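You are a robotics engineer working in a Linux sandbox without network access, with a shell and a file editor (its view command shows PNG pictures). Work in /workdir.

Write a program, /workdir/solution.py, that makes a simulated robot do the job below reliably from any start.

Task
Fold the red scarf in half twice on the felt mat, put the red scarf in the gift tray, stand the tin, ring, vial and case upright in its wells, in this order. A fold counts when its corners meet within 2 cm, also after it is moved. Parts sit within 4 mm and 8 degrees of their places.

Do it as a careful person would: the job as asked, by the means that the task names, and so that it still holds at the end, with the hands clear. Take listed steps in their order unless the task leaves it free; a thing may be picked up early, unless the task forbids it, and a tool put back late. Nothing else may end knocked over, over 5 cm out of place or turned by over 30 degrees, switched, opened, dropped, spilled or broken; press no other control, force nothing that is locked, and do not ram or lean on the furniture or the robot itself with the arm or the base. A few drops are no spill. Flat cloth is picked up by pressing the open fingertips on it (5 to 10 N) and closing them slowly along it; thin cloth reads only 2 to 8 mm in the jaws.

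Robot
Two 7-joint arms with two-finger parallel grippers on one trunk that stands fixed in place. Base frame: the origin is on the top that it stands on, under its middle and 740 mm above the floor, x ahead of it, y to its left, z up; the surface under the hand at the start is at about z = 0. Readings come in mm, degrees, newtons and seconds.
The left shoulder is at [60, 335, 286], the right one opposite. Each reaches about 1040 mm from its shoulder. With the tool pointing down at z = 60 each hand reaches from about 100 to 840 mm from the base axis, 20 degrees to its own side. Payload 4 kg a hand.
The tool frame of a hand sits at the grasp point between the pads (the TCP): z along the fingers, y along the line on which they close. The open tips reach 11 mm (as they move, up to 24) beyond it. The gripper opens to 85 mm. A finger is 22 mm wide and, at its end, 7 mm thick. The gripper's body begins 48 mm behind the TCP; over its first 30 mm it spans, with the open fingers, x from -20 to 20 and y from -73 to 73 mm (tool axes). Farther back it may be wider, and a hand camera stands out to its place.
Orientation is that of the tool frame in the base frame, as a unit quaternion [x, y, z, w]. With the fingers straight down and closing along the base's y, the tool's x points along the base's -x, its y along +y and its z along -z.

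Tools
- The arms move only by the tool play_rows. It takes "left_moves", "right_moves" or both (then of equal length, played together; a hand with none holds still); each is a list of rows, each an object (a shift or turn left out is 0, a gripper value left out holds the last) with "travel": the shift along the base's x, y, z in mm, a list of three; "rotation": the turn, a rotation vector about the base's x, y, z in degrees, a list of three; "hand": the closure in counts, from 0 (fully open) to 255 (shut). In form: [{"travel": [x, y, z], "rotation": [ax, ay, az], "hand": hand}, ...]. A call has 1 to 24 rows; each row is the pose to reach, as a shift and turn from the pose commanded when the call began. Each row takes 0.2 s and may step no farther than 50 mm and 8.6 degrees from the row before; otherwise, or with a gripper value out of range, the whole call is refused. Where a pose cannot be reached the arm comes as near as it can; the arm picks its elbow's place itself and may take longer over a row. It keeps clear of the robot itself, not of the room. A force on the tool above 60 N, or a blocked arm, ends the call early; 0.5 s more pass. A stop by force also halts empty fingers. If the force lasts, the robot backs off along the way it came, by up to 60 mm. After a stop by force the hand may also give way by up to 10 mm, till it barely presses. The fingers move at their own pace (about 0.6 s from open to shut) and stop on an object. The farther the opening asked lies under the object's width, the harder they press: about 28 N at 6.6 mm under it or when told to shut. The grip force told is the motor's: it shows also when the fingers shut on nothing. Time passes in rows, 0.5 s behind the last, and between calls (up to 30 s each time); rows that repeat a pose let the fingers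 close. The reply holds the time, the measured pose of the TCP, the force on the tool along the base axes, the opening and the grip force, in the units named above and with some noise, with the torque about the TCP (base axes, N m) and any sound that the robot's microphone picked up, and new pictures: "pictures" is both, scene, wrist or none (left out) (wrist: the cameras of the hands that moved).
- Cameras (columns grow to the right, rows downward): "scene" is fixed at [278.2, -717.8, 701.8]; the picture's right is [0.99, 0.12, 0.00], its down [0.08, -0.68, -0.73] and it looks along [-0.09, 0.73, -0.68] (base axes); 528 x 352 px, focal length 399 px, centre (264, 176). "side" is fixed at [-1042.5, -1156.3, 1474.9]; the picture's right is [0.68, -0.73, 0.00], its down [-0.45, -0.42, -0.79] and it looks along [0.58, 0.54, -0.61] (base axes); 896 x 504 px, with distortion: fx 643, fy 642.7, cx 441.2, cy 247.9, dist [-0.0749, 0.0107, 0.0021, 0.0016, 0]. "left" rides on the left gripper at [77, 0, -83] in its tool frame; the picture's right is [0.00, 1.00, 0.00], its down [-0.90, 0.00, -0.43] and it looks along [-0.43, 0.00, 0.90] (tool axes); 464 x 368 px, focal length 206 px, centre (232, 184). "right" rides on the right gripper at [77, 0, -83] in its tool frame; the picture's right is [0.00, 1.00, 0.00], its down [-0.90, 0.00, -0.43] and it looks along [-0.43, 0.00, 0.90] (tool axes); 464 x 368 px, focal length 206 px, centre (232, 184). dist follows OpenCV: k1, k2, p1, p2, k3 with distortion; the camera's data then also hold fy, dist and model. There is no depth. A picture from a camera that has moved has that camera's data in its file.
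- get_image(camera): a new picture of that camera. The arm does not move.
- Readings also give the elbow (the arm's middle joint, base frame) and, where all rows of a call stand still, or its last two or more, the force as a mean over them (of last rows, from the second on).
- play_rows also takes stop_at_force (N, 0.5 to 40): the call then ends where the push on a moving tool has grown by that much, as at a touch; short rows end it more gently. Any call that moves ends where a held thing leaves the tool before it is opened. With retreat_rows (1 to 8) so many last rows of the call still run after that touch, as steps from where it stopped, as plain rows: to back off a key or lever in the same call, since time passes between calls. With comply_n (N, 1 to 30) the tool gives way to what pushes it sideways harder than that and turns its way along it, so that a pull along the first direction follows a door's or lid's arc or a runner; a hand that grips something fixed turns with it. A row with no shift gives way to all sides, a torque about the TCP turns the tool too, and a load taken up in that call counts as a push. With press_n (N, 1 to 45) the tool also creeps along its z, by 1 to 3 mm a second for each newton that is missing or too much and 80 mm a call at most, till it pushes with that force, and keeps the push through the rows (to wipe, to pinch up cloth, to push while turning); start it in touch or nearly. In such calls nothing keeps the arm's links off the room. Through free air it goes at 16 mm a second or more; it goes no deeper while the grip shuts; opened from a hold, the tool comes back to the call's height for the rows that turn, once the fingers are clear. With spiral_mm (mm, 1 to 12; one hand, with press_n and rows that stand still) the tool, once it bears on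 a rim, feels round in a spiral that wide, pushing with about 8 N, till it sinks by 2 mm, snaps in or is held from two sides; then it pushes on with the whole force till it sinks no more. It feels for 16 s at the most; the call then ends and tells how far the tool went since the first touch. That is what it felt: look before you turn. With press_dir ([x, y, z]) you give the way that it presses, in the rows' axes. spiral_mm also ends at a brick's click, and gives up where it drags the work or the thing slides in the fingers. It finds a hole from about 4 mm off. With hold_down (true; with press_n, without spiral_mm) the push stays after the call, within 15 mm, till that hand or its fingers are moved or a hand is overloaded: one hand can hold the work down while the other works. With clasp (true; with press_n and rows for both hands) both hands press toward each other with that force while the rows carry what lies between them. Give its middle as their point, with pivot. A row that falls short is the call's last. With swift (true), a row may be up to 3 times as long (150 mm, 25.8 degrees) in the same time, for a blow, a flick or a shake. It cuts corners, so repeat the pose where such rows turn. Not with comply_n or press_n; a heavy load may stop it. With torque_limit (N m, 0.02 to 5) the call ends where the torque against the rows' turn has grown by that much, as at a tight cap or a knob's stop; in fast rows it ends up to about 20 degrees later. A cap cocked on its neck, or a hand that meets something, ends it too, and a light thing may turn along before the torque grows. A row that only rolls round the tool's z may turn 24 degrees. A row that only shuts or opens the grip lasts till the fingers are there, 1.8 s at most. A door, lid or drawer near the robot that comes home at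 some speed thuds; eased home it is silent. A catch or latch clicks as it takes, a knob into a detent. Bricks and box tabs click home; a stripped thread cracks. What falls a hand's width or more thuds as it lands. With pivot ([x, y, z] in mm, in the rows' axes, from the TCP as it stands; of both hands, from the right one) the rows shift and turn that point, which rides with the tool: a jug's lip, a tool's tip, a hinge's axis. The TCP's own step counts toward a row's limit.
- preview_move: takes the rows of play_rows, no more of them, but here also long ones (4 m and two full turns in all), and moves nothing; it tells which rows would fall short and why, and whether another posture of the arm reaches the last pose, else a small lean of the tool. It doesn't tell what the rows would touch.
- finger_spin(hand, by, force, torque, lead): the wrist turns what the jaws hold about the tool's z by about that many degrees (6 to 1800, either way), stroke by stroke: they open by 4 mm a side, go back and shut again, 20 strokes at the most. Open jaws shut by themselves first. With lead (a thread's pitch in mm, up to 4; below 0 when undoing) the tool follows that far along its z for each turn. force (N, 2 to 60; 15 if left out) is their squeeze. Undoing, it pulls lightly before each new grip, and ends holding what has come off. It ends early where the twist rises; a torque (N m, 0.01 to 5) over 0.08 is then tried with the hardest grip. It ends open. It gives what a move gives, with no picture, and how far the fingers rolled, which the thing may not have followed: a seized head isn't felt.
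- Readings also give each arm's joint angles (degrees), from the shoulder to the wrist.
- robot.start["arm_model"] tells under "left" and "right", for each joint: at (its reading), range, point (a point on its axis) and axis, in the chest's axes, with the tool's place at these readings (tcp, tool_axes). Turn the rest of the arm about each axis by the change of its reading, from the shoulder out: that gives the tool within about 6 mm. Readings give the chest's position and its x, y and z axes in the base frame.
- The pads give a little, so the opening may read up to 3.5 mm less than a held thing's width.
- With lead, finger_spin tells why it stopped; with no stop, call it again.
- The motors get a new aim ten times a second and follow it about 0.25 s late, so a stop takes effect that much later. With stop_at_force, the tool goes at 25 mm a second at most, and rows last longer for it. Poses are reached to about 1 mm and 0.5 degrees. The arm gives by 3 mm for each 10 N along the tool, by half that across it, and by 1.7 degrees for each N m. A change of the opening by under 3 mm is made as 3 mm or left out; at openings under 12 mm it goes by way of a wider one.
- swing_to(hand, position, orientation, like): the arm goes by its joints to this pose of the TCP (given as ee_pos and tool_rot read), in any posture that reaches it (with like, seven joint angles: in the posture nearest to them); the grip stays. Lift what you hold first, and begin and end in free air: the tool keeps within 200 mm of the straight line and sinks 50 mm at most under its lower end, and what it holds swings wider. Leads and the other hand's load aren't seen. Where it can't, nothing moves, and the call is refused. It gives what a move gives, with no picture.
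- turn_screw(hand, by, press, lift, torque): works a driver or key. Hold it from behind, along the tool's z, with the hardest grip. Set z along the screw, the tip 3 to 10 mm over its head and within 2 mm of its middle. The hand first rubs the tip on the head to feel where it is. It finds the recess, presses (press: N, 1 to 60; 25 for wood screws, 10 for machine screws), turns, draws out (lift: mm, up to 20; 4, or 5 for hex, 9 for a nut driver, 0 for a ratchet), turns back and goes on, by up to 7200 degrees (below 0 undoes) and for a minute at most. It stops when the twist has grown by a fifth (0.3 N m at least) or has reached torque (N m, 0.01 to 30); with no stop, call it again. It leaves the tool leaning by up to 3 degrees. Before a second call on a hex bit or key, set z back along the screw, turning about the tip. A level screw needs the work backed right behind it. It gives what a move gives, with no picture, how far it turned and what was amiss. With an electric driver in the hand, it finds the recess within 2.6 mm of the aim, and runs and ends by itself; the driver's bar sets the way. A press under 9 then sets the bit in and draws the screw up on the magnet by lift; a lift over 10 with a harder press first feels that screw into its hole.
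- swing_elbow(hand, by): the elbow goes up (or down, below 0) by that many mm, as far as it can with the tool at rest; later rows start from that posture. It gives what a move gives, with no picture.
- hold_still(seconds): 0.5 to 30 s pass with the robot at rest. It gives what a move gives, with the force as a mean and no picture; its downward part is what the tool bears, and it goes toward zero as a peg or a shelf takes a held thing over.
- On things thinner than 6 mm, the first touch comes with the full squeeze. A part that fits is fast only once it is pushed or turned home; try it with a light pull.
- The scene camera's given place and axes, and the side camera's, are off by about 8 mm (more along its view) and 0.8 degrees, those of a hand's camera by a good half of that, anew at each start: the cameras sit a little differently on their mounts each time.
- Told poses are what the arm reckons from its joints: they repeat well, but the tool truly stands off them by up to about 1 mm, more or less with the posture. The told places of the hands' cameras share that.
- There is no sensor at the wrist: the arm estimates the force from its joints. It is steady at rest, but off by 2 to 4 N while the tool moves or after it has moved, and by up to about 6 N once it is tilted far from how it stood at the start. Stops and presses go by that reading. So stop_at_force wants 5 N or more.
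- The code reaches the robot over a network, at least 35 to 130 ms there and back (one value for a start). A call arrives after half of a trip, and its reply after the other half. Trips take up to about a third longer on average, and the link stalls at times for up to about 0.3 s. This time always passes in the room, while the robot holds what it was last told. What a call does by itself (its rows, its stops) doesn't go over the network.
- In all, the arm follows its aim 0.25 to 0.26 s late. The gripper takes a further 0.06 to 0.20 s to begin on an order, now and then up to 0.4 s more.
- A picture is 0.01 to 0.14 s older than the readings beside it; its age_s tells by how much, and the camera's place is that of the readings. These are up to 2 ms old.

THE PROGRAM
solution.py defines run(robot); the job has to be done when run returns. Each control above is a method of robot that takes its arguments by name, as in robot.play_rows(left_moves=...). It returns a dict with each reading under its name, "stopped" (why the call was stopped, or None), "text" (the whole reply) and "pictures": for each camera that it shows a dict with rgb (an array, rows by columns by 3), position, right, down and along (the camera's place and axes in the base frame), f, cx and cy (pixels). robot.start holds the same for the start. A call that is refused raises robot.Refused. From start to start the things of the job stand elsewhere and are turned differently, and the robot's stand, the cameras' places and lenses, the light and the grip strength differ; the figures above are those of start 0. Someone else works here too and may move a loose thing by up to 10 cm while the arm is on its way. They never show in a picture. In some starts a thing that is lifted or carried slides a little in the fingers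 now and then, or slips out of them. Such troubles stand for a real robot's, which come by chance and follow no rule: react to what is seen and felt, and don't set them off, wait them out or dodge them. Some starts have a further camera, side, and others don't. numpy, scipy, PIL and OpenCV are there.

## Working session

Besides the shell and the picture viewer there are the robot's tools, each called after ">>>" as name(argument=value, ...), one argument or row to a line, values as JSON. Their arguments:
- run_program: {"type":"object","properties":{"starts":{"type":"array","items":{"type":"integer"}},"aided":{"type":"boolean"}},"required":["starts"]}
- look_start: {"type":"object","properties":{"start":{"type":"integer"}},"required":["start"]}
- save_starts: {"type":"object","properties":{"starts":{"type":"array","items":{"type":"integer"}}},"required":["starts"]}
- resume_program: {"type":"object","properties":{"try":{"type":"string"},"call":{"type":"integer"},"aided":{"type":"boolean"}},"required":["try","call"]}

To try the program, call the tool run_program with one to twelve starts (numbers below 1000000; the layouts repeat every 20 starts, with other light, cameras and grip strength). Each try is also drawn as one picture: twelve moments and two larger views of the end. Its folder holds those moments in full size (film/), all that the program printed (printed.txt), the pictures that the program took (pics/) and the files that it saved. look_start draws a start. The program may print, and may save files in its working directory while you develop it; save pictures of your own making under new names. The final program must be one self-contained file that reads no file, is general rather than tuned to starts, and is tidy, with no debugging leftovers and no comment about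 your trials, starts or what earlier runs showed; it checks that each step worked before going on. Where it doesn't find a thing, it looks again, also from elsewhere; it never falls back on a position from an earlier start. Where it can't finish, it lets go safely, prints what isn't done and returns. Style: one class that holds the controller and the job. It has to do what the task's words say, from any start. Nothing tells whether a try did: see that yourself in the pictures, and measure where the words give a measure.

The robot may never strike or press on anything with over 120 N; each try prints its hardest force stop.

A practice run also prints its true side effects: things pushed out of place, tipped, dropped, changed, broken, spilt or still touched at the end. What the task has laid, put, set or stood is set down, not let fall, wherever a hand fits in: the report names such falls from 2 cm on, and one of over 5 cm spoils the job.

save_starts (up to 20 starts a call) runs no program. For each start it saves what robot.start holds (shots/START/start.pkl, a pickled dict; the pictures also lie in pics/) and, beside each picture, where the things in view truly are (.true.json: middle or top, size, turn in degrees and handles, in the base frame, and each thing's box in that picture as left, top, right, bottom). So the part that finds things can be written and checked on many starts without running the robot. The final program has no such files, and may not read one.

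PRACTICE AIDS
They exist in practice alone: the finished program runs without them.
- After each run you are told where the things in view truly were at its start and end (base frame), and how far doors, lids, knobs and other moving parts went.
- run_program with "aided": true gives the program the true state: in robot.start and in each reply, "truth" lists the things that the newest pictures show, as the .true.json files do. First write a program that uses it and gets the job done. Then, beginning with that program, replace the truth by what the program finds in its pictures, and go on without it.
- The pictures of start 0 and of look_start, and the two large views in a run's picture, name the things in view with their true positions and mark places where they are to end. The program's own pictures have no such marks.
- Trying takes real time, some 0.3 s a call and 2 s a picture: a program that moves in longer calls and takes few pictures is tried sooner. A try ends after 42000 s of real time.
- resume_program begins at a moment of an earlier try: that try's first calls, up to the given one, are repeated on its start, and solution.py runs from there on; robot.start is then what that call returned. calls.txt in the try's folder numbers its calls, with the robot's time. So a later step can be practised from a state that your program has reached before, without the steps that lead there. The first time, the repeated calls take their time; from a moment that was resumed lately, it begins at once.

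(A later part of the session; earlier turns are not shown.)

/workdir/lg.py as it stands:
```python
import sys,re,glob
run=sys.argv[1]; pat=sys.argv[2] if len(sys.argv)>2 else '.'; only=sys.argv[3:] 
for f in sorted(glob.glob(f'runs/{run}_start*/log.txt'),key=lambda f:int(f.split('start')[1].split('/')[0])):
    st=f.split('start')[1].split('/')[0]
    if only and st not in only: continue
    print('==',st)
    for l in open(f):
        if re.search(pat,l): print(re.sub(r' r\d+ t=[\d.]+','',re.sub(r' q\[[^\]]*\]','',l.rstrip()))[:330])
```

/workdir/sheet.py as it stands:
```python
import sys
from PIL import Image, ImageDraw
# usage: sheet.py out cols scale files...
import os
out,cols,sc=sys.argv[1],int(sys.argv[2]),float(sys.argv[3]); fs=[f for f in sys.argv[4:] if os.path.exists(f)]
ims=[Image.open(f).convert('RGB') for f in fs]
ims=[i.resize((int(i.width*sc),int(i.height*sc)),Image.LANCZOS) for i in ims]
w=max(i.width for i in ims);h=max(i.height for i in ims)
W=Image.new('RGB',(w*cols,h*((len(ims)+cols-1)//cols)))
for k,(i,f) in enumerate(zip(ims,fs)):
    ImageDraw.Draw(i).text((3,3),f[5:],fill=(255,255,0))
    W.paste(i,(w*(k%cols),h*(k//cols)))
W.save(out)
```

```bash
cd /workdir && cat dev/p3_cloth.py
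```

```text
    # ------------------------------------------------------------------ finding the work

    def survey(self):
        """Finds the scarf and the tray, and learns from the scarf's hem how each camera sits on its hand."""
        self.grip(SIDES, 0, 0)
        self.strength = {side: self.now[side + "_grip_force"] for side in SIDES}
        for side in SIDES:
            self.rise(side, 330.0)
        self.grip(SIDES, 85.0)
        for side, sign in SIDES.items():
            if not self.swing(side, *self.leaning(side, [380.0, sign * 270.0, 400.0], 180.0)):
                raise RuntimeError(f"the {side} hand cannot get over the table")
        views = {side: [self.look(side)] for side in SIDES}
        square = self.flat_scarf(views["left"] + views["right"])
        for side, point in (("left", (420, 100)), ("left", (420, 480)), ("right", (420, -100)), ("right", (420, -480))):
            if square is None:
                views[side] += filter(None, [self.view_from(side, point, 400.0, 180.0)])
                square = self.flat_scarf(views[side][-1:])
        if square is None:
            raise RuntimeError("the flat scarf is not in sight")
        self.scarf = {side: square for side in SIDES}
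        self.park("right")
        for side in SIDES:
            self.study_scarf(side, views[side])
            self.park(side)
        self.find_tray(self.mounted(views["right"][0], self.mount["right"]))

    def study_scarf(self, side, views):
        sign = SIDES[side]
        for _ in range(3):
            middle, angle = self.scarf[side][:2], self.scarf[side][2]
            for offset, z, yaw, reach in (((0, 0), 340, 180, 590), ((0, 150), 200, 180 + 90 * sign, 620),
                                          ((110, 160), 140, 180, 660), ((-90, 120), 220, 180 - 90 * sign, 620)):
                point = self.within(side, middle + self.turned([offset[0], sign * offset[1]], angle), 220, reach)
                views = views + list(filter(None, [self.view_from(side, point, z, yaw + angle)]))
            mount, square, error = self.calibrate(views, self.scarf[side])
            if error < 1.5 and len(views) > 2:
                self.mount[side], self.scarf[side] = mount, square
                return
            views, self.scarf[side] = [], square
        raise RuntimeError("the views of the scarf do not agree")

    def find_tray(self, view=None):
        """Finds the insert from above, then measures its wells from two sides."""
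        rough = view and self.find_insert(view)
        for point in ((380, -200), (330, -450), (250, -650), (520, -400)):
            if rough is None:
                view = self.view_from("right", point, 380.0, 180.0)
                rough = view and self.find_insert(view)
        if rough is None:
            raise RuntimeError("the gift tray is not in sight")
        self.insert = rough

    # ------------------------------------------------------------------ handling cloth

    def press(self, rows, force):
        self.rows(rows, press_n=force, press_dir=[0, 0, -1])

    def shut(self, sides):
        """Shuts the jaws on cloth. Jaws that stall on the mat are eased off it until they bite."""
        self.grip(sides, 0)
        for _ in range(4):
            sides = [side for side in sides if self.now[side + "_grip_force"] < 0.7 * self.strength[side]]
            if sides:
                self.rows({side: [{"travel": [0, 0, 2.0], "hand": 255}] * 4 for side in sides})

    def squeeze(self, sides, start, end, force, rows=1):
        """Changes the opening while the fingertips stay pressed on the mat."""
        self.press({side: [{"hand": self.counts(w), "travel": [0, 0, self.tip(w) - self.tip(start)]}
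                           for w in np.linspace(start, end, rows + 1)[1:]] for side in sides}, force)

    def ridge(self, side, outward):
        """How deep the hem is notched between the fingers, as it is where the cloth has risen between them."""
        view = self.look(side)
        along, out = np.meshgrid(np.arange(-36.0, 37.0), np.arange(-5.0, 40.0, 0.5), indexing="ij")
        points = self.pos(side)[:2] + self.turned(np.dstack([out, along]), outward)
        tones = self.sample(view["tones"], self.project(view, np.dstack([points, np.full(out.shape, MAT)])))
        hem, along = np.where((tones[..., 1] > 0.55) & (tones[..., 2] > -0.3), out, -5.0).max(1), along[:, 0]
        beside = np.abs(along) > 20
        return (np.polyval(np.polyfit(along[beside], hem[beside], 1), along) - hem)[np.abs(along) < 8].max()

    def pinch(self, spots, angle):
        """Presses the open fingertips on at each hand's spot by an edge and closes them on a ridge of cloth."""
        empty = list(spots)
        force = float(np.clip(1.45 * np.mean(list(self.strength.values())), 22, 42))    # more would slow the jaws
        for attempt in range(4):
            landing = MAT + 1.3 + self.tip(SPAN)
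            turn = {side: self.tool(angle + 180 + 90 * SIDES[side] + BIAS + 2 * attempt) for side in empty}
            if not self.move({side: [(np.r_[spots[side], landing + above], turn[side]) for above in (20, 0)]
                              for side in empty}, grip=SPAN):
                raise RuntimeError("the fingers cannot get down to the scarf")
            self.press({side: [{}] * 4 for side in empty}, force)
            self.squeeze(empty, SPAN, 15.0, force)
            self.press({side: [{}] * 3 for side in empty}, 8.0)
            risen = [side for side in empty if self.ridge(side, angle + 90 * SIDES[side]) > 2.3 or attempt > 1]
            flat = [side for side in empty if side not in risen]
            if risen:
                self.squeeze(risen, 15.0, 4.5, 8.0)
                self.shut(risen)
            if flat:
                self.squeeze(flat, 15.0, SPAN, 6.0, rows=4)
            empty = flat + [side for side in risen if self.width(side) < 1.0]
            if not empty:
                return
            self.move({side: [self.pos(side) + 20 * UP] for side in empty})
        raise RuntimeError("the fingers get no hold of the scarf")

    def carry_cloth(self, paths, step):
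        """Moves hands that hold cloth. A stop for a lost load counts only if the jaws are empty too."""
        rows = self.spaced(paths, step)
        for _ in range(4):
            arrived = self.follow(rows)
            if min(self.width(side) for side in paths) < 0.25:
                raise RuntimeError("the scarf slipped out of the fingers")
            if arrived:
                return
            side = next(iter(paths))
            passed = int(np.argmin([np.linalg.norm(row[side][0] - self.pos(side)) for row in rows]))
            rows = self.spaced({side: [row[side] for row in rows[passed:]] for side in paths}, 49.0)
        raise RuntimeError("the hands cannot carry the scarf on")

    def cloth_outline(self, view, z):
        """The scarf's outline on the level z."""
        contours = cv2.findContours(self.cloth(view), cv2.RETR_EXTERNAL, cv2.CHAIN_APPROX_NONE)[0]
        if not contours or len(contours[0]) < 40:
            raise RuntimeError("the scarf is not where it was laid")
        return self.ground(view, contours[0][:, 0].astype(float), z)

    @staticmethod
    def corner(outline, signs):
        """Where the outermost edges meet at the corner that points along these signs of x and y."""
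        points = outline * signs
        tip = points[points.sum(1).argmax()]
        return points[np.linalg.norm(points - tip, axis=1) < 25].max(0) * signs

    def fold_once(self):
        """Lifts the scarf by the middles of two opposite edges and lays it down halved. Both hands keep hold."""
        middle, angle = self.scarf["left"][:2], self.scarf["left"][2]
        spots = {side: self.scarf[side][:2] + self.turned([0, sign * PINCH], self.scarf[side][2])
                 for side, sign in SIDES.items()}
        for side, sign in SIDES.items():
            if not self.travel(side, np.r_[spots[side], 130.0], self.tool(angle + 180 + 90 * sign)):
                raise RuntimeError("the scarf's edge is out of reach")
        self.pinch(spots, angle)

        def both(waypoints):
            return {side: [self.leaning(side, np.r_[point + self.turned([0, sign * HALF], angle), z],
                                        angle + 180 + 90 * sign, angle + 90) for point, z in waypoints]
                    for side, sign in SIDES.items()}

        hang = middle + self.turned([590.0 - middle[0], np.clip(100.0 - middle[1], -25, 110)], angle)
        self.carry_cloth(both([(middle, 100), (middle, 235), ((middle + hang) / 2, 235), (hang, 235)]), 35.0)
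        self.rows({side: [{}] * 5 for side in SIDES})
        back = -self.heading(angle)
        self.carry_cloth(both([(hang + back * run, z) for run, z in ((30, 222), (55, 190), (255, 50), (280, 36))]), 25.0)
        return hang + back * 280, angle

    def fold_again(self, crease, angle):
        """The left hand turns its end of the crease over onto the other one. Gives the open corner."""
        def at(x, y, z):
            return np.r_[crease + self.turned([x, y], angle), z]

        self.grip(["right"], 26.0)
        self.move({"right": [at(-5, -HALF, 110)]})
        half = self.turned(self.outline_from(at(150, -100, 240), angle) - crease, -angle)
        far, near = self.corner(half, (1, 1)), self.corner(half, (1, -1))
        shift = np.clip(self.flip_shift(far, near), -25, 25)
        self.travel("right", *self.leaning("right", at(110, -HALF - 300, 240), 180.0))
        path = []
        for phase in np.arange(1, 13) / 12:
            bulge, drift = 0.9 * HALF * np.sin(np.pi * phase), 50.0 * phase
            ahead, up = bulge * self.heading(FLIP_SLOPE) + (drift, 0.7 * drift)
            path.append((at(ahead + phase * shift[0], HALF * np.cos(np.pi * phase) + phase * shift[1], 36 + up),
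                         self.tool(270.0 + angle - 180.0 * phase)))
        self.carry_cloth({"left": path + [at(shift[0], shift[1] - HALF, 40)]}, 25.0)
        self.grip(["left"], 26.0)
        self.move({"left": [self.pos("left") + 70 * UP, at(80, -60, 190)]})
        self.park("left")
        return self.open_corner(at(*near, 0)[:2], angle)

    def outline_from(self, pos, angle):
        view = self.view_from("right", self.within("right", pos[:2], 250, 660), pos[2], 180.0 + angle)
        if view is None:
            raise RuntimeError("the right hand cannot get over the scarf to look at it")
        return self.cloth_outline(view, MAT + 1)

    def open_corner(self, expected, angle):
        outline = self.outline_from(np.r_[expected + self.turned([-50, 20], angle), 130.0], angle)
        return self.turned(self.corner(self.turned(outline, -angle), (1, -1)), angle)

    def flip_shift(self, far, near):
        """Where the hand has to end so that the far corners come down on the near ones."""
        ahead, aside = near[0] - far[0] + 2.5, far[1] + near[1] + 4.5
        return 0.8 * ahead, 0.8 * (aside - ahead)

    def blade(self, point, bearing, width, roll):
        """The right hand's pose when its outer finger stands on the mat at point and faces along the bearing."""
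        ahead = np.r_[self.heading(bearing), 0]
        lean = Rot.from_rotvec(np.cross(ahead, UP) * np.radians(roll))
        rot = lean * self.tool(bearing + 90)
        edge = np.r_[point, MAT + 7 * np.sin(np.radians(roll))]
        return edge + lean.apply(ahead) * width / 2 - rot.apply(UP) * self.tip(width), rot

    def plough(self, stations):
        """Slides the outer finger over the mat through stations (x, y, bearing, opening, roll), pushing the cloth."""
        stations = np.array(stations, float)
        start, rot = self.blade(stations[0, :2], *stations[0, 2:])
        self.rise("right", 60.0)
        if not (self.travel("right", start + 35 * UP, rot, grip=stations[0, 3])
                and self.move({"right": [(start + 1.5 * UP, rot)]})):
            raise RuntimeError("the fingers cannot get down beside the scarf's corner")
        self.press({"right": [{}] * 5}, 12.0)
        rows = []
        for a, b in zip(stations, stations[1:]):
            for station in np.linspace(a, b, int(np.ceil((np.abs(b - a) / (6, 6, 7, 8, 3)).max())) + 1)[1:]:
                pos, turn = self.blade(station[:2], *station[2:])
                rows.append({"hand": self.counts(station[3]), "travel": (pos - start).tolist(),
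                             "rotation": np.degrees((turn * rot.inv()).as_rotvec()).tolist()})
        self.press({"right": rows}, 12.0)

    def gather(self, point, bearing, span):
        """Stations that close the jaws along the bearing, the inner finger standing still, from this opening."""
        return [(*(point + self.heading(bearing) * (span - width)), bearing, width, roll)
                for width, roll in ((span, ROLL), (32.0, ROLL), (12.0, 0.0), (6.0, 0.0))]

    def take_corners(self, corner, angle):
        """Pushes the four corners together along the diagonal and gathers them into the right hand."""
        bearing = 135.0 + angle
        inward = self.heading(bearing)
        for _ in range(3):
            self.plough([(*(corner - 6 * inward), bearing, GATHER, ROLL)]
                        + self.gather(corner + NUDGE * inward, bearing, GATHER))
            self.shut(["right"])
            spot = self.pos("right")
            lift = [spot + np.r_[inward * run, up] for run, up in ((3, 15), (20, 40), (55, 55))]
            self.move({"right": lift}, step=15.0)
            if self.width("right") > 0.25 and not self.left_behind(spot, inward):
                return
            self.move({"right": [spot + np.r_[-inward * run, up] for run, up in ((0, 45), (25, 20), (25, 4))]}, step=15.0)
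            self.grip(["right"], 15, 25)
            self.rise("right", 100.0)
            corner = self.open_corner(corner, angle)
        raise RuntimeError("the fingers do not get all layers of the scarf")

    def left_behind(self, spot, inward):
        """Whether cloth still lies at the spot from which the corners were lifted."""
        view = self.look("right")
        return self.sample(self.cloth(view).astype(float), self.project(view, np.r_[spot[:2], MAT][None]))[0] > 0.5

    def stow_scarf(self, corner, angle):
        """Lets the folded scarf hang from its four corners and lays it in the bay along a diagonal."""
        self.take_corners(corner, angle)
        here, inward = self.pos("right")[:2], self.heading(135.0 + angle)
        self.carry_cloth({"right": [self.leaning("right", np.r_[here + inward * run, z], 225.0 + angle)
                                    for run, z in ((45, 170), (60, DROOP + 90))]}, 30.0)
        bay = self.insert[:2] + self.turned([0, BAY + 3], self.insert[5])
        trail = max((self.insert[5] + a for a in (135.0, 45.0)), key=lambda a: min(
            np.linalg.norm(bay + run * self.heading(a) - self.shoulder["right"][:2]) for run in (115, -55)))

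        def over(run, z):
            return self.leaning("right", np.r_[bay + run * self.heading(trail), z], trail + 90)

        self.carry_cloth({"right": self.orbit("right", *over(115, DROOP + 90), step=28.0)}, 45.0)
        self.rows({"right": [{}] * 5})
        self.carry_cloth({"right": [over(*p) for p in ((115, DROOP + 35), (95, DROOP + 5), (-20, 62), (-55, 32))]}, 20.0)
        self.grip(["right"], 15, 25)
        self.move({"right": [self.pos("right") + 30 * UP, over(-45, 110)]})
        view = self.view_from("right", self.within("right", bay, 260, 640), 220.0, 180.0)
        x, y = self.turned(self.cloth_outline(view, 10.0) - self.insert[:2], -self.insert[5]).T
        self.report_bay(x, y)
        if np.abs(x).max() > 118 or np.abs(y - BAY).max() > 118:
            raise RuntimeError("the scarf does not lie inside the tray's bay")

    def report_bay(self, x, y):
        pass
```

```bash
cd /workdir && cat dev/p4_parts.py dev/wrap.py dev/build.py solution.py
```

```text
    # ------------------------------------------------------------------ handling the parts

    def well(self, name):
        return self.insert[:2] + self.turned([PARTS[name][2], 0], self.insert[5])

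    def study_wells(self):
        """Measures the insert from two sides and notes which parts stand in their wells. Gives the views."""
        for _ in range(3):
            self.rise("right", 130.0)
            above = self.within("right", self.insert[:2] + self.turned([10, 0], self.insert[5]), 240, 640)
            views = [self.view_from("right", above, 130.0, yaw + self.insert[5]) for yaw in (270, 180)]
            if all(views):
                pose, support = self.fit(views, "insert", self.snap(views[0], "insert", self.insert, 12)[0])
                if support > 0.45:
                    self.insert = pose
                    seated = [name for name in PARTS if name in self.done + [self.astray] and self.seated(name, views)]
                    self.done = [step for step in self.done if step not in PARTS] + seated
                    return views
            self.find_tray()
        raise RuntimeError("the wells cannot be made out")

    def seated(self, name, views):
        """Whether a part stands on the floor of its well."""
        home = np.r_[self.well(name), WELL_FLOOR, 0, 0, self.insert[5]]
        pose, support = self.fit(views, name, home, free=(0, 1, 2), reaches=(4, 3, 2))
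        self.report(name, home, pose, support)
        return support > 0.35 and np.linalg.norm(pose[:2] - home[:2]) < 4 and abs(pose[2] - WELL_FLOOR) < 3.2

    def report(self, *args):
        pass

    def search(self, name, mistaken):
        """Looks at the table round the tray, from one place after the other, until the part seems to show."""
        def fresh(place):
            return all(np.linalg.norm(place - other) > 25 for other in mistaken)

        self.rise("right", 200.0)
        best = LIKELY
        for offset in ((120, -70), (-60, -110), (260, -110), (60, 90), (-200, -80), (330, 60)):
            point = self.within("right", self.insert[:2] + self.turned(offset, self.insert[5]), 320, 600)
            view = np.linalg.norm(point) > 230 and self.view_from(
                "right", point, 330.0, 180.0 + self.bearing(point - self.shoulder["right"][:2]))
            if not view:
                continue
            for other in PARTS:
                if other not in self.done:
                    pose, support = self.find_part(view, other, fresh)
                    if support > (best if other == name else SURE[other] + 0.1):
                        self.loose[other], best = pose, support if other == name else best
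            if best > SURE[name] + 0.1:
                break
        return name in self.loose

    def holding(self, name, foot, yaw, tilt):
        """The pose of the hand that holds a part with its foot here: the fingers leave its lowest 10 mm free."""
        rot = self.tool(yaw, tilt)
        c, s = self.heading(abs(tilt))
        return foot + (10.5 + 11 * s + 8 * c) * UP - (self.tip(PARTS[name][0]) - 8) * rot.apply(UP), rot

    def crowding(self, name, pos, rot):
        """How near the open hand comes to the other parts, the tray and the robot's own posts; 0 when clear."""
        half = PARTS[name][0] / 2 + OPEN_BY / 2 + 4
        balls = np.array([[x, s * half, 14, 5] for x in (-7, 7) for s in (-1, 1)]
                         + [[0, s * 55, -62, 24] for s in (-1, 1)] + [[84, s * 12, -86, 16] for s in (-1, 1)], float)
        spots = pos + rot.apply(balls[:, :3])
        posts = [(pose[:2], PARTS[other][0] * (0.7 if other == "case" else 0.5), PARTS[other][1])
                 for other, pose in self.loose.items() if other != name]
        posts += [(self.shoulder["right"][:2], 55, 400), (self.chest[:2], 60, 900)]
        gaps = [np.maximum(np.linalg.norm(spots[:, :2] - place, axis=1) - radius, spots[:, 2] - top)
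                for place, radius, top in posts]
        x, y = self.turned(spots[:, :2] - self.insert[:2], -self.insert[5]).T
        gaps.append(np.max([np.abs(x) - 109, np.abs(y - 107) - 150, spots[:, 2] - 30], 0))
        return float(np.clip(10 + balls[:, 3] - np.min(gaps, 0), 0, None).sum())

    def plan(self, name, pose, ruled_out):
        """Yaw at the part, yaw at the well and the tilt kept between them, so that the part stays upright."""
        def awkward(foot, yaw, tilt):
            pos, rot = self.holding(name, foot, yaw, tilt)
            twist = (yaw - self.bearing(self.wrist("right", pos, rot))) % 360
            return 10 * (self.strain("right", pos, rot) + max(0, abs(twist - 180) - 160))

        seat = np.r_[self.well(name), WELL_FLOOR]
        plans = []
        for tilt in range(0, 37, 3):
            drop = min((self.insert[5] + a for a in (180, 0)), key=lambda yaw: awkward(seat, yaw, tilt))
            for yaw in (pose[5] + np.arange(0, 360, 90) if name == "case" else np.arange(0, 360, 15)):
                if all(abs((yaw - other + 180) % 360 - 180) > 20 for other in ruled_out):
                    cost = (tilt + awkward(seat, drop, tilt) + awkward(pose[:3], yaw, tilt)
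                            + 3 * self.crowding(name, *self.holding(name, pose[:3], yaw, tilt))
                            + 6 * abs(self.heading(yaw - self.insert[5])[0]) + 0.01 * abs(yaw % 360 - 200))
                    plans.append((cost, yaw, drop, tilt))
        if not plans:
            raise RuntimeError(f"the hand cannot get at the {name}")
        return min(plans)[1:]

    def approach(self, name):
        """Comes down over a part, look by look, following it if it is moved. Gives the grasp that fits, or None."""
        mistaken, ruled_out, plan, planned, level = [], [], None, None, 0
        for _ in range(24):
            if name not in self.loose and not self.search(name, mistaken):
                return None
            pose = self.loose[name]
            if plan is None or np.linalg.norm(pose[:2] - planned[:2]) > 8:
                plan, planned, level = self.plan(name, pose, ruled_out), pose, 0
            yaw, drop, tilt = plan
            yaw += (pose[5] - planned[5] + 45) % 90 - 45
            pos, rot = self.holding(name, pose[:3], yaw, tilt)
            if level == len(HOVERS):
                return pose, yaw, drop, tilt
            self.rise("right", pos[2] + HOVERS[level])
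            if not self.travel("right", pos + HOVERS[level] * UP, rot, grip=PARTS[name][0] + OPEN_BY):
                ruled_out.append(yaw)
                plan = None
                continue
            seen, support = self.find_part(self.look("right"), name, lambda place: np.linalg.norm(place - pose[:2]) < 130)
            self.report(name, pose, seen, support)
            if support < SURE[name]:
                mistaken += [pose[:2]] * (level == 0)
                del self.loose[name]
                plan, ruled_out = None, []
                continue
            self.loose[name] = seen
            level += np.linalg.norm(seen[:2] - pose[:2]) < (8 if level == 0 else 2.5)
        return None

    def holds(self, name):
        return abs(self.width("right") - PARTS[name][0] + 1.5) < 3.5 and self.now["right_grip_force"] > 6

    def in_hand(self, name, foot, turn):
        """Measures how far the held part has slid down. Gives its foot in the tool's frame; None if gone or askew."""
        view, rot = self.look("right"), self.ori("right")
        if not self.holds(name):
            return None
        expected = np.r_[self.pos("right") + rot.apply(foot), 0, 0, self.bearing(rot.apply([0, 1, 0])) + turn]
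        pose, support = max((self.fit([view], name, expected - [0, 0, slid, 0, 0, 0], free=(2,))
                             for slid in (0, 4, 8, 12)), key=lambda found: found[1])
        self.report(name, expected, pose, support)
        return rot.inv().apply(pose[:3] - self.pos("right")) if support > 0.3 else None

    def set_down(self):
        """Lowers the hand until what it holds, or a finger, bears on something, and lets go."""
        if self.now["right_grip_force"] > 6 and self.width("right") > 10:
            self.move({"right": [np.r_[self.pos("right")[:2], 22.0]]}, step=4.0, stop_at_force=6.0)
        self.grip(["right"], self.width("right") + 7)
        self.move({"right": [self.pos("right") + 30 * UP]}, step=10.0)

    def pick(self, name, pose, yaw, tilt):
        """Grips a part and lifts it. Gives its foot in the tool's frame, or None."""
        width = PARTS[name][0]
        pos, rot = self.holding(name, pose[:3], yaw, tilt)
        self.move({"right": [(pos + (HOVERS[-1] - 4) * UP, rot)]})
        if self.move({"right": [(pos, rot)]}, step=6.0, stop_at_force=8.0):
            self.grip(["right"], width - 9)
            if self.holds(name):
                foot = self.ori("right").inv().apply(pose[:3] - self.pos("right")) * (1, 0, 1)
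                self.move({"right": [pos + CARRY * UP]}, step=12.0)
                held = self.in_hand(name, foot, 0.0)
                if held is not None and np.linalg.norm(held - foot) < 4:
                    return foot
                self.set_down()
        self.grip(["right"], width + OPEN_BY)
        return None

    def carry(self, name, foot, place, rot):
        """Takes the held part over a place, as low as the things on its way allow. Tells whether it arrives."""
        way = np.array([pos[:2] for pos, _ in self.orbit("right", np.r_[place, CARRY] - rot.apply(foot), rot, 20.0)])
        tops = [CARRY - 12]
        for other, (width, height, _) in PARTS.items():
            at = self.well(other) if other in self.done else self.loose.get(other, way[0])[:2]
            if other != name and np.linalg.norm(way - at, axis=1).min() < 0.7 * (width + PARTS[name][0]) + 15:
                tops.append(height + WELL_FLOOR * (other in self.done))
        goal = np.r_[place, max(tops) + 12] - rot.apply(foot)
        self.rise("right", goal[2])
        return self.move({"right": self.orbit("right", goal, rot, 20.0)}) and self.holds(name)

    def seat(self, name, foot, rot):
        """Sets the part that is held over its well into it, and lets go."""
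        def hand(z):
            return np.r_[self.well(name), z] - rot.apply(foot), rot

        self.move({"right": [hand(INSERT_TOP + 20)]}, step=12.0)
        held = self.in_hand(name, foot, 0.0)
        if held is not None and np.linalg.norm(held - foot) > 3:
            foot = held
        if self.holds(name):
            self.move({"right": [hand(INSERT_TOP + 6)]}, step=12.0)
            self.move({"right": [hand(WELL_FLOOR - 1.5)]}, step=2.0, stop_at_force=6.0)
        if self.holds(name) and self.pos("right")[2] > hand(INSERT_TOP - 3)[0][2]:
            self.rows({"right": [{}] * 3}, press_n=10.0, press_dir=[0, 0, -1], spiral_mm=4.0)
        clear = np.r_[self.turned([0, 1.0], self.insert[5]), 0.5]
        self.rows({"right": [{"hand": self.counts(PARTS[name][0] + 5), "travel": clear.tolist()}] * 3})
        self.move({"right": [self.pos("right") + 36 * UP]}, step=9.0)

    def stand(self, name, views):
        """One try at standing a part in its well."""
        grasp = self.approach(name)
        if grasp is None:
            raise RuntimeError(f"the {name} is not in sight")
        pose, yaw, drop, tilt = grasp
        foot = self.pick(name, pose, yaw, tilt)
        if foot is None:
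            return
        self.astray, rot = name, self.tool(drop, tilt)
        del self.loose[name]
        if self.carry(name, foot, self.well(name), rot):
            self.seat(name, foot, rot)
        else:
            self.set_down()

    def stand_parts(self):
        for _ in range(14):
            views = self.study_wells()
            waiting = [name for name in PARTS if name not in self.done]
            if not waiting:
                return
            self.stand(waiting[0], views)
        raise RuntimeError("the parts do not stay in their wells")

    # ------------------------------------------------------------------ the job

    def let_go(self):
        """Sets down whatever a hand still holds, opens the jaws and lifts the hands."""
        for side in SIDES:
            try:
                if self.now[side + "_grip_force"] > 5 and self.width(side) > 0.25:
                    self.move({side: [np.r_[self.pos(side)[:2], 30.0]]}, step=10.0, stop_at_force=8.0)
                self.grip([side], min(85.0, self.width(side) + 25))
                self.rise(side, 200.0)
            except self.robot.Refused as refusal:
                print(f"The {side} hand could not be cleared: {refusal}")

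    def work(self):
        try:
            self.survey()
            crease, angle = self.fold_once()
            self.done.append("first fold")
            corner = self.fold_again(crease, angle)
            self.done.append("second fold")
            self.stow_scarf(corner, angle)
            self.done.append("scarf in the tray")
            self.stand_parts()
            self.rise("right", 220.0)
            print("The scarf lies folded in the tray and the four parts stand in their wells.")
        except (RuntimeError, self.robot.Refused) as trouble:
            self.let_go()
            missing = [step for step in ("first fold", "second fold", "scarf in the tray", *PARTS)
                       if step not in self.done]
            print(f"Stopped: {trouble}. Not done: {', '.join(missing)}.")


def run(robot):
    Job(robot).work()
"""Logging subclass for practice runs; the truth is only written down, never used."""
import os,time,pickle,sys,traceback,numpy as np
from PIL import Image
import core
from core import *
_f=open('log.txt','w')
def log(*a): _f.write(' '.join(str(x) for x in a)+'\n'); _f.flush()
import re
START=int((re.findall(r'start(\d+)',os.getcwd()) or [0])[-1])
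def ri(v): return str(np.round(np.array(v,float)).astype(int).tolist()).replace(' ','')
def r1(v): return str(np.round(np.array(v,float),1).tolist()).replace(' ','')
NAMES=dict(tin='hair pin tin',ring='wooden scarf ring',vial='glitter vial',case='brooch case')
SKIP={'call','rows','follow','move','press','grip','travel','round_shoulder','swing','rise','view_from','look','carry_cloth','<listcomp>','<dictcomp>','<genexpr>'}
class W(Job):
    n=0
    def __init__(s,robot):
        super().__init__(robot); s.truth={}; s.note(robot.start); s.last={}
    def note(s,o):
        for x in o.get('truth',[]) or []: s.truth[x['name']+('_top' if 'top' in x else '')]=dict(x,n=s.n)
    def tag(s):
        f=sys._getframe(2)
        while f.f_code.co_name in SKIP: f=f.f_back
        return f.f_code.co_name
    def call(s,name,**k):
        t=time.time(); s.n+=1; tag=s.tag()
        try: o=super().call(name,**k)
        except s.robot.Refused as e:
            log(f'[{s.n} {tag} {name}] REFUSED',e); raise
        line=f"[{s.n} {tag} {name.replace('play_rows','')}] r{time.time()-t:.0f} t={o.get('clock')}"
        for h in SIDES:
            if h+'_moves' in k or k.get('hand')==h: line+=f" {h[0]}{r1(o[h+'_ee_pos'])} F{ri(o[h+'_contact_force'])} w{o[h+'_width']} g{o[h+'_grip_force']:.0f} q{ri(o[h+'_joint angles'])}"
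        s.note(o)
        for x in o.get('truth',[]) or []:
            if x['name']=='red scarf': d=f" S{ri(x['own_corners'])} top{x['top_z']:.0f} op{x['lies_open']}"
            elif x['name'] in NAMES.values() or (x['name']=='gift tray' and 'centre' in x): d=f" {x['name'].split()[-1]}{ri(x['centre'])}y{x['yaw']:.0f}t{x['tilt']:.0f}"
            else: continue
            if s.last.get(x['name'])!=d: line+=d; s.last[x['name']]=d
        log(line,*[l for l in o['text'].split('\n') if not l.startswith(('clock','left_','right_','chest','left joints allow','right joints allow','left mean','right mean','picture'))])
        for cam,p in (o.get('pictures') or {}).items():
            f=f'v{s.n:03d}_{tag}_{cam}'; Image.fromarray(np.asarray(p['rgb'],np.uint8)).save(f+'.png')
            pickle.dump({**{a:b for a,b in p.items() if a!='rgb'},'ee':o.get(cam+'_ee_pos'),'rot':o.get(cam+'_tool_rot'),'w':o.get(cam+'_width'),'truth':s.truth,'mount':s.mount.get(cam),'insert':s.insert,'done':list(s.done),'astray':s.astray},open(f+'.pkl','wb'))
        return o
    def corners(s): return np.array(s.truth['red scarf']['own_corners']) if 'red scarf' in s.truth else None
    def spread(s,name,ref=None):
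        C=s.corners()
        if C is None: return
        t=s.truth['red scarf']; D=max(np.linalg.norm(C[i]-C[j]) for i in range(4) for j in range(i))
        log('R',name,ri(C[:,:2]-(C[:,:2].mean(0) if ref is None else ref)),'z',ri(C[:,2]),'max',round(D),'top',round(t['top_z']),'op',t['lies_open'])
    def study_scarf(s,side,views):
        super().study_scarf(side,views); log('R scarf',side,r1(s.scarf[side]),'mount',r1(s.mount[side]))
    def ridge(s,h,o):
        r=super().ridge(h,o); log('R ridge',h,round(r,1),s.width(h)); return r
    def pinch(s,spots,*a):
        log('R var',s.strength['left'],s.strength['right']); super().pinch(spots,*a); log('R pinch',[s.width(h) for h in spots],'g',[s.now[h+'_grip_force'] for h in spots])
    def plough(s,st):
        super().plough(st); s.spread('plough',np.array(st[-1][:2]))
    def left_behind(s,spot,inward):
        r=super().left_behind(spot,inward); s.spread(f'lifted {int(r)} w{s.width("right")}'); return r
    def report_bay(s,x,y): log('R bay',ri([x.min(),x.max(),y.min()-BAY,y.max()-BAY]))
    def cloth_only(s):
        try:
            s.survey(); O,a=s.fold_once(); s.stow_scarf(s.fold_again(O,a),a)
        except (RuntimeError,s.robot.Refused) as e: s.let_go(); print(e)
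    def fold_once(s):
        O,a=super().fold_once(); C=s.corners()
        if C is not None: log('R lay1',ri(C[:,:2]-O),'d',ri((C[0]-C[3])[:2]),ri((C[1]-C[2])[:2]))
        return O,a
    def flip_shift(s,far,near,*a):
        r=super().flip_shift(far,near,*a); log('R seen',r1(far),r1(near),'shift',r1(r)); return r
    def fold_again(s,*a):
        r=super().fold_again(*a); s.spread('flip',r); return r
    def stow_scarf(s,*a):
        try: super().stow_scarf(*a)
        finally: s.spread('tray')
    def study_wells(s):
        v=super().study_wells(); tr=s.truth.get('gift tray'); out=[]
        for name in PARTS:
            t=s.truth.get(NAMES[name])
            if t and tr and (name in s.done or name==s.astray): out.append(f"{name}{'+' if name in s.done else '-'}{ri(np.array(t['centre'])-np.r_[tr['centre'][:2]+s.turned([PARTS[name][2],-107],tr['yaw']+90),8+PARTS[name][1]/2])}t{t['tilt']:.0f}")
        log('R wells',r1(s.insert[[0,1,5]]),*out); return v
    def plan(s,name,*a):
        r=super().plan(name,*a); log('R plan',name,ri(a[0][:2]),ri(r)); return r
    def report(s,name,expected,pose,support):
        t=s.truth.get(NAMES[name])
        log('R',sys._getframe(1).f_code.co_name,name,'seen',r1((pose-expected)[:3]) if pose is not None else None,round(support,2),*(['true',r1(np.array(t['centre'])-[0,0,PARTS[name][1]/2]-expected[:3]),'tilt',t['tilt']] if t else []))
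    def let_go(s):
        log('R FAIL',traceback.format_exc().strip().split('\n')[-1]); super().let_go()
    def parts_only(s):
        try:
            s.survey(); s.stand_parts()
            s.rise('right',220.)
        except (RuntimeError,s.robot.Refused) as e: s.let_go(); print(e)
import glob,os
d=os.path.dirname(os.path.abspath(__file__))
open(d+'/core.py','w').write(''.join(open(f).read() for f in sorted(glob.glob(d+'/p[0-9]_*.py'))))
import sys; sys.path.insert(0,'/workdir/dev')
from wrap import *
def run(robot):
    W(robot).parts_only()
```

```bash
cd /workdir && python3 lg.py 056 '^R (seated|wells)' | head -150; cat pl.sh; cat dev/ds.py
```

```text
== 3
R wells [291.5,-184.2,0.1]
R seated tin seen [-0.6,0.1,0.9] 0.46 true [0.6,0.3,0.5] tilt 0
R wells [291.4,-184.3,0.0] tin+[0,0,0]t0
R seated tin seen [-0.6,0.3,1.2] 0.47 true [-0.2,0.6,0.5] tilt 0
R seated ring seen [-0.6,0.9,1.0] 0.92 true [-0.7,0.5,0.0] tilt 0
R wells [291.2,-184.4,-0.1] tin+[-1,0,0]t0 ring+[-2,0,0]t0
R seated tin seen [-0.2,0.2,1.3] 0.48 true [0.3,0.3,0.5] tilt 0
R seated ring seen [-0.3,0.7,0.8] 0.87 true [-0.2,0.2,0.0] tilt 0
R seated vial seen [0.4,0.6,1.3] 0.98 true [0.8,0.1,0.0] tilt 0
R wells [290.7,-184.2,-0.1] tin+[-1,0,0]t0 ring+[-2,0,0]t0 vial+[0,0,0]t0
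R seated tin seen [-0.1,-0.0,1.0] 0.47 true [0.1,0.2,0.5] tilt 0
R seated ring seen [-0.3,0.6,0.3] 0.87 true [0.6,0.2,0.0] tilt 0
R seated vial seen [0.4,0.4,0.8] 0.98 true [0.6,0.2,0.0] tilt 0
R seated case seen [1.6,0.2,1.0] 0.92 true [1.1,-0.8,0.5] tilt 0
R wells [290.9,-184.2,-0.0] tin+[-1,0,0]t0 ring+[0,0,0]t0 vial+[0,0,0]t0 case+[0,-1,0]t0
== 4
R wells [292.4,-484.3,-0.0]
R seated tin seen [0.5,0.4,1.0] 0.35 true [0.6,0.9,0.5] tilt 0
R wells [292.4,-486.5,-0.3] tin-[0,1,0]t0
== 5
R wells [291.9,-184.8,0.1]
R seated tin seen [0.6,0.5,0.4] 0.41 true [1.0,0.8,0.5] tilt 0
R wells [292.0,-185.7,-0.1] tin+[1,0,0]t0
R seated tin seen [0.3,0.4,0.7] 0.43 true [0.8,0.7,0.5] tilt 0
R seated ring seen [0.2,0.1,0.6] 0.99 true [0.3,0.6,0.0] tilt 0
R wells [292.2,-185.6,-0.1] tin+[1,0,0]t0 ring+[0,0,0]t0
R seated tin seen [0.1,0.5,1.0] 0.43 true [0.5,0.7,0.5] tilt 0
R seated ring seen [0.1,0.2,1.0] 1.0 true [-0.0,0.8,0.0] tilt 0
R seated vial seen [-0.9,0.1,0.6] 0.98 true [-1.0,0.8,0.0] tilt 0
R wells [292.5,-185.8,0.0] tin+[1,0,0]t0 ring+[0,0,0]t0 vial+[0,0,0]t0
R seated tin seen [0.1,0.3,0.9] 0.43 true [0.4,0.4,0.5] tilt 0
R seated ring seen [0.2,0.3,0.8] 1.0 true [-0.1,0.7,0.0] tilt 0
R seated vial seen [-1.0,0.2,0.0] 0.99 true [-1.1,0.9,0.0] tilt 0
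R seated case seen [-0.0,-0.2,-0.3] 0.95 true [0.4,1.1,0.5] tilt 0
R wells [292.6,-185.7,0.3] tin+[0,0,0]t0 ring+[0,0,0]t0 vial+[-2,0,0]t0 case+[0,0,0]t0
== 6
R wells [292.3,-584.8,-0.1]
R seated tin seen [0.9,0.6,1.0] 0.4 true [0.4,0.8,0.5] tilt 0
R wells [292.6,-586.3,-0.3] tin+[0,0,0]t0
R seated tin seen [0.7,0.3,0.8] 0.4 true [0.1,0.5,0.5] tilt 0
R seated ring seen [-0.2,0.7,0.6] 0.96 true [-0.4,1.3,0.0] tilt 0
R wells [292.9,-586.2,-0.2] tin+[0,0,0]t0 ring+[0,1,0]t0
R seated tin seen [0.5,0.2,0.7] 0.4 true [0.0,0.2,0.5] tilt 0
R seated ring seen [-0.4,0.6,0.4] 0.93 true [-0.5,1.0,0.0] tilt 0
R seated vial seen [-0.4,-0.2,-0.5] 0.97 true [-0.5,-0.2,0.0] tilt 0
R wells [293.0,-585.9,-0.2] tin+[0,0,0]t0 ring+[0,1,0]t0 vial+[0,0,0]t0
R seated tin seen [0.5,0.1,1.0] 0.37 true [0.0,1.0,0.5] tilt 0
R seated ring seen [-0.3,0.7,0.8] 0.94 true [-0.5,0.9,0.0] tilt 0
R seated vial seen [0.1,0.3,0.7] 0.97 true [-0.5,0.8,0.0] tilt 0
R seated case seen [0.6,-1.0,1.0] 0.96 true [0.0,-0.3,0.5] tilt 0
R wells [292.0,-586.8,-0.1] tin+[0,1,0]t0 ring+[0,1,0]t0 vial+[0,1,0]t0 case+[0,0,0]t0
== 9
R wells [243.1,-634.4,0.1]
R seated tin seen [1.2,0.5,0.6] 0.53 true [-0.1,0.6,0.5] tilt 0
R wells [243.1,-634.6,0.0] tin+[1,0,0]t0
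R seated tin seen [0.7,0.4,1.0] 0.55 true [-0.5,0.3,0.5] tilt 0
R seated ring seen [0.3,-0.2,1.0] 0.96 true [-1.0,-0.6,0.0] tilt 0
R wells [243.5,-634.4,0.1] tin+[1,0,0]t0 ring+[0,-1,0]t0
R seated tin seen [0.3,0.6,1.2] 0.54 true [0.0,0.5,0.5] tilt 0
R seated ring seen [-0.1,-0.0,1.2] 0.96 true [-0.5,-0.4,0.0] tilt 0
R seated vial seen [0.7,0.2,0.4] 0.94 true [-0.5,0.7,0.0] tilt 0
R wells [244.0,-634.7,0.1] tin+[2,0,0]t0 ring+[2,-1,0]t0 vial+[2,0,0]t0
R seated tin seen [0.2,0.4,1.1] 0.53 true [-0.2,0.3,0.5] tilt 0
R seated ring seen [-0.2,-0.2,1.0] 0.93 true [-0.7,-0.6,0.0] tilt 0
R seated vial seen [0.5,0.1,0.6] 0.93 true [-0.7,0.5,0.0] tilt 0
R wells [244.2,-634.4,0.1] tin+[2,0,0]t0 ring+[2,-1,0]t0 vial+[2,0,0]t0
R seated tin seen [0.2,0.4,0.9] 0.55 true [-0.8,-0.3,0.5] tilt 0
R seated ring seen [-0.2,-0.1,1.0] 0.94 true [-0.3,-0.2,0.0] tilt 0
R seated vial seen [-0.3,0.2,0.1] 0.93 true [-1.3,-0.0,0.0] tilt 0
R seated case seen [0.1,1.6,0.1] 0.94 true [-0.8,2.1,0.5] tilt 0
R wells [243.8,-633.9,0.2] tin+[1,0,0]t0 ring+[2,0,0]t0 vial+[0,0,0]t0 case+[1,2,0]t0
== 10
R wells [292.5,-185.2,-0.1]
R seated tin seen [0.6,0.7,1.3] 0.42 true [0.8,1.8,0.5] tilt 0
R wells [293.2,-187.2,-0.4] tin+[1,0,0]t0
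R seated tin seen [0.3,0.3,1.2] 0.45 true [0.4,1.2,0.5] tilt 0
R seated ring seen [0.6,0.3,2.3] 0.97 true [-0.1,0.1,0.0] tilt 0
R wells [293.6,-187.0,-0.1] tin+[1,0,0]t0 ring+[0,-1,0]t0
R seated tin seen [0.1,0.4,1.5] 0.43 true [-0.2,1.3,0.5] tilt 0
R seated ring seen [0.7,0.5,2.7] 0.96 true [0.3,0.1,0.0] tilt 0
R seated vial seen [-0.2,1.4,1.6] 0.98 true [-1.7,1.9,0.0] tilt 0
R wells [293.2,-187.0,-0.2] tin+[0,0,0]t0 ring+[0,-1,0]t0 vial+[-2,1,0]t0
R seated tin seen [-0.0,0.3,1.4] 0.45 true [-0.6,0.7,0.5] tilt 0
R seated ring seen [0.7,0.2,2.9] 0.95 true [-0.1,0.2,0.0] tilt 0
R seated vial seen [0.2,1.3,1.9] 0.97 true [-1.1,0.8,0.0] tilt 0
R seated case seen [1.6,1.4,1.4] 0.96 true [0.4,1.4,0.5] tilt 0
R wells [294.6,-188.1,-0.5] tin+[1,1,0]t0 ring+[1,0,0]t0 vial+[0,1,0]t0 case+[2,1,0]t0
== 11
R wells [292.6,-485.4,-0.1]
R seated tin seen [0.6,0.6,0.6] 0.51 true [0.7,1.7,0.5] tilt 0
R wells [293.3,-488.3,-0.3] tin+[1,0,0]t0
R seated tin seen [0.3,0.3,0.7] 0.52 true [0.2,1.2,0.5] tilt 0
R seated ring seen [0.5,-0.6,1.8] 0.93 true [-0.3,0.1,0.0] tilt 0
R wells [293.8,-488.1,-0.1] tin+[1,0,0]t0 ring+[0,-1,0]t0
R seated tin seen [0.1,0.3,0.5] 0.52 true [0.2,1.3,0.5] tilt 0
R seated ring seen [0.2,-0.6,1.2] 0.9 true [-0.3,0.2,0.0] tilt 0
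R seated vial seen [0.0,-1.0,0.0] 0.98 true [-0.3,0.1,0.0] tilt 0
R wells [293.8,-488.1,-0.2] tin+[1,0,0]t0 ring+[0,-1,0]t0 vial+[0,-1,0]t0
R seated tin seen [0.0,0.2,0.8] 0.52 true [0.1,1.3,0.5] tilt 0
R seated ring seen [0.2,-0.1,1.6] 0.89 true [-0.4,0.8,0.0] tilt 0
R seated vial seen [-0.1,0.2,0.3] 0.98 true [-0.4,1.2,0.0] tilt 0
R seated case seen [-0.2,1.6,0.5] 0.89 true [-1.9,2.6,0.5] tilt 0
R wells [293.9,-488.9,0.5] tin+[1,0,0]t0 ring+[0,-1,0]t0 vial+[0,-1,0]t0 case+[-1,0,0]t0
== 12
R wells [241.9,-535.0,-0.1]
R seated tin seen [-1.0,-0.0,0.6] 0.52 true [-0.1,1.0,0.5] tilt 0
R wells [242.1,-536.6,-0.3] tin+[-1,0,0]t0
R seated tin seen [-0.7,0.3,1.2] 0.54 true [0.2,1.4,0.5] tilt 0
R seated ring seen [0.7,-0.0,1.2] 0.99 true [0.7,1.0,0.0] tilt 0
R wells [241.8,-536.9,-0.4] tin+[-1,0,0]t0 ring+[0,0,0]t0
R seated tin seen [-0.7,0.5,1.0] 0.55 true [0.2,1.3,0.5] tilt 0
R seated ring seen [0.5,0.3,1.2] 0.94 true [0.7,1.0,0.0] tilt 0
R seated vial seen [1.0,-0.5,1.0] 0.97 true [0.7,-0.2,0.0] tilt 0
R wells [241.8,-536.9,-0.3] tin+[-1,0,0]t0 ring+[0,0,0]t0 vial+[0,-1,0]t0
R seated tin seen [-0.9,0.4,1.4] 0.52 true [0.2,1.3,0.5] tilt 0
R seated ring seen [0.6,0.4,1.0] 0.93 true [0.7,1.4,0.0] tilt 0
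R seated vial seen [0.9,0.0,0.9] 0.98 true [0.7,0.4,0.0] tilt 0
R seated case seen [0.6,0.6,0.8] 0.96 true [0.2,1.5,0.5] tilt 0
R wells [241.8,-537.4,0.1] tin+[-1,0,0]t0 ring+[0,0,0]t0 vial+[0,-1,0]t0 case+[-1,0,0]t0
== 14
R wells [292.4,-484.1,-0.1]
R seated tin seen [0.8,0.8,0.8] 0.45 true [1.1,0.3,0.5] tilt 0
R wells [292.9,-484.2,-0.1] tin+[1,1,0]t0
R seated tin seen [0.5,0.2,0.7] 0.47 true [0.8,-0.2,0.5] tilt 0
R seated ring seen [-0.3,0.5,-0.1] 0.94 true [0.3,-0.1,0.0] tilt 0
R wells [293.2,-483.9,0.1] tin+[1,1,0]t0 ring+[0,1,0]t0
R seated tin seen [0.5,0.0,0.4] 0.47 true [0.8,-0.3,0.5] tilt 0
R seated ring seen [-0.3,0.4,-0.1] 0.89 true [0.3,-0.2,0.0] tilt 0
R seated vial seen [-0.4,0.6,-0.4] 0.97 true [0.3,-0.1,0.0] tilt 0
R wells [293.2,-483.8,0.1] tin+[1,0,0]t0 ring+[0,0,0]t0 vial+[0,0,0]t0
R seated tin seen [0.5,0.0,0.8] 0.46 true [0.7,-0.5,0.5] tilt 0
R seated ring seen [-0.2,0.3,0.3] 0.9 true [0.2,-0.5,0.0] tilt 0
R seated vial seen [0.1,0.8,0.6] 0.97 true [0.2,-0.5,0.0] tilt 0
R wells [293.3,-483.5,0.0] tin+[1,0,0]t0 ring+[0,0,0]t0 vial+[0,0,0]t0
R seated tin seen [0.4,0.1,0.3] 0.48 true [0.7,-0.2,0.5] tilt 0
R seated ring seen [-0.4,0.2,-0.2] 0.92 true [-0.8,-0.3,0.0] tilt 0
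R seated vial seen [-0.5,0.2,-0.7] 0.97 true [0.2,0.6,0.0] tilt 0
R seated case seen [-0.4,0.5,-0.4] 0.91 true [-0.3,-0.4,0.5] tilt 0
R wells [293.3,-483.7,-0.1] tin+[1,0,0]t0 ring+[0,0,0]t0 vial+[0,1,0]t0 case+[0,0,0]t0
== 15
R wells [240.7,-534.6,0.1]
R seated tin seen [-1.4,0.1,0.8] 0.31 true [0.0,-0.2,0.5] tilt 0
R wells [240.0,-536.4,-0.3] tin-[-2,-1,0]t0
for f in runs/$1_start*/log.txt; do s=${f#*start}; s=${s%/*}; echo "$s: $(grep -c '^R plan' $f) plans $(grep -c ' search \].* t=' $f) search $(grep -c 'left the tool' $f) slips $(grep -c spiral $f) spiral; $(grep '^R wells' $f | head -1 | cut -d' ' -f3) $(grep '^R wells' $f | tail -1 | cut -d' ' -f3-) $(grep -E 'FAIL|REFUSED' $f | cut -c1-120)"; done
"""dataset of saved right-hand views with truth"""
import glob,pickle,numpy as np,sys,re
from PIL import Image
sys.path.insert(0,'/workdir/dev')
import core
from core import *
NAMES=dict(tin='hair pin tin',ring='wooden scarf ring',vial='glitter vial',case='brooch case')
def job():
    j=Job.__new__(Job); j.done=[]; j.astray=None; j.loose={}; j.insert=None; j.chest=np.array([0,0,286.]); j.shoulder={'right':np.array([60,-335,286.]),'left':np.array([60,335,286.])}
    return j
def load(f):
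    d=pickle.load(open(f,'rb')); d['rgb']=np.array(Image.open(f[:-4]+'.png').convert('RGB'))
    v=Job.mounted(Job.develop(d),d['mount'] if d.get('mount') is not None else np.zeros(6)); v['d']=d; v['f_']=f
    return v
def files(runs,tags):
    return [f for r in runs for f in sorted(glob.glob(f'/workdir/runs/{r}_start*/v*_right.pkl')) if re.search(tags,f.split('/')[-1])]
def true(v,name):
    t=v['d']['truth'].get(NAMES[name]); n=int(re.search(r'/v(\d+)_',v['f_']).group(1))
    if t is None: return None
    return dict(t,foot=np.array(t['centre'])-[0,0,PARTS[name][1]/2],fresh=t['n']==n)
```

```bash
cd /workdir && ls runs/056_start15/*.png runs/056_start4/*.png | grep study_wells; python3 sheet.py /tmp/a.png 2 1.5 $(ls runs/056_start15/*study_wells*.png | tail -2) $(ls runs/056_start4/*study_wells*.png | tail -2)
```

```text
runs/056_start15/v029_study_wells_right.png
runs/056_start15/v031_study_wells_right.png
runs/056_start15/v055_study_wells_right.png
runs/056_start15/v057_study_wells_right.png
runs/056_start4/v029_study_wells_right.png
runs/056_start4/v031_study_wells_right.png
runs/056_start4/v053_study_wells_right.png
runs/056_start4/v055_study_wells_right.png
```

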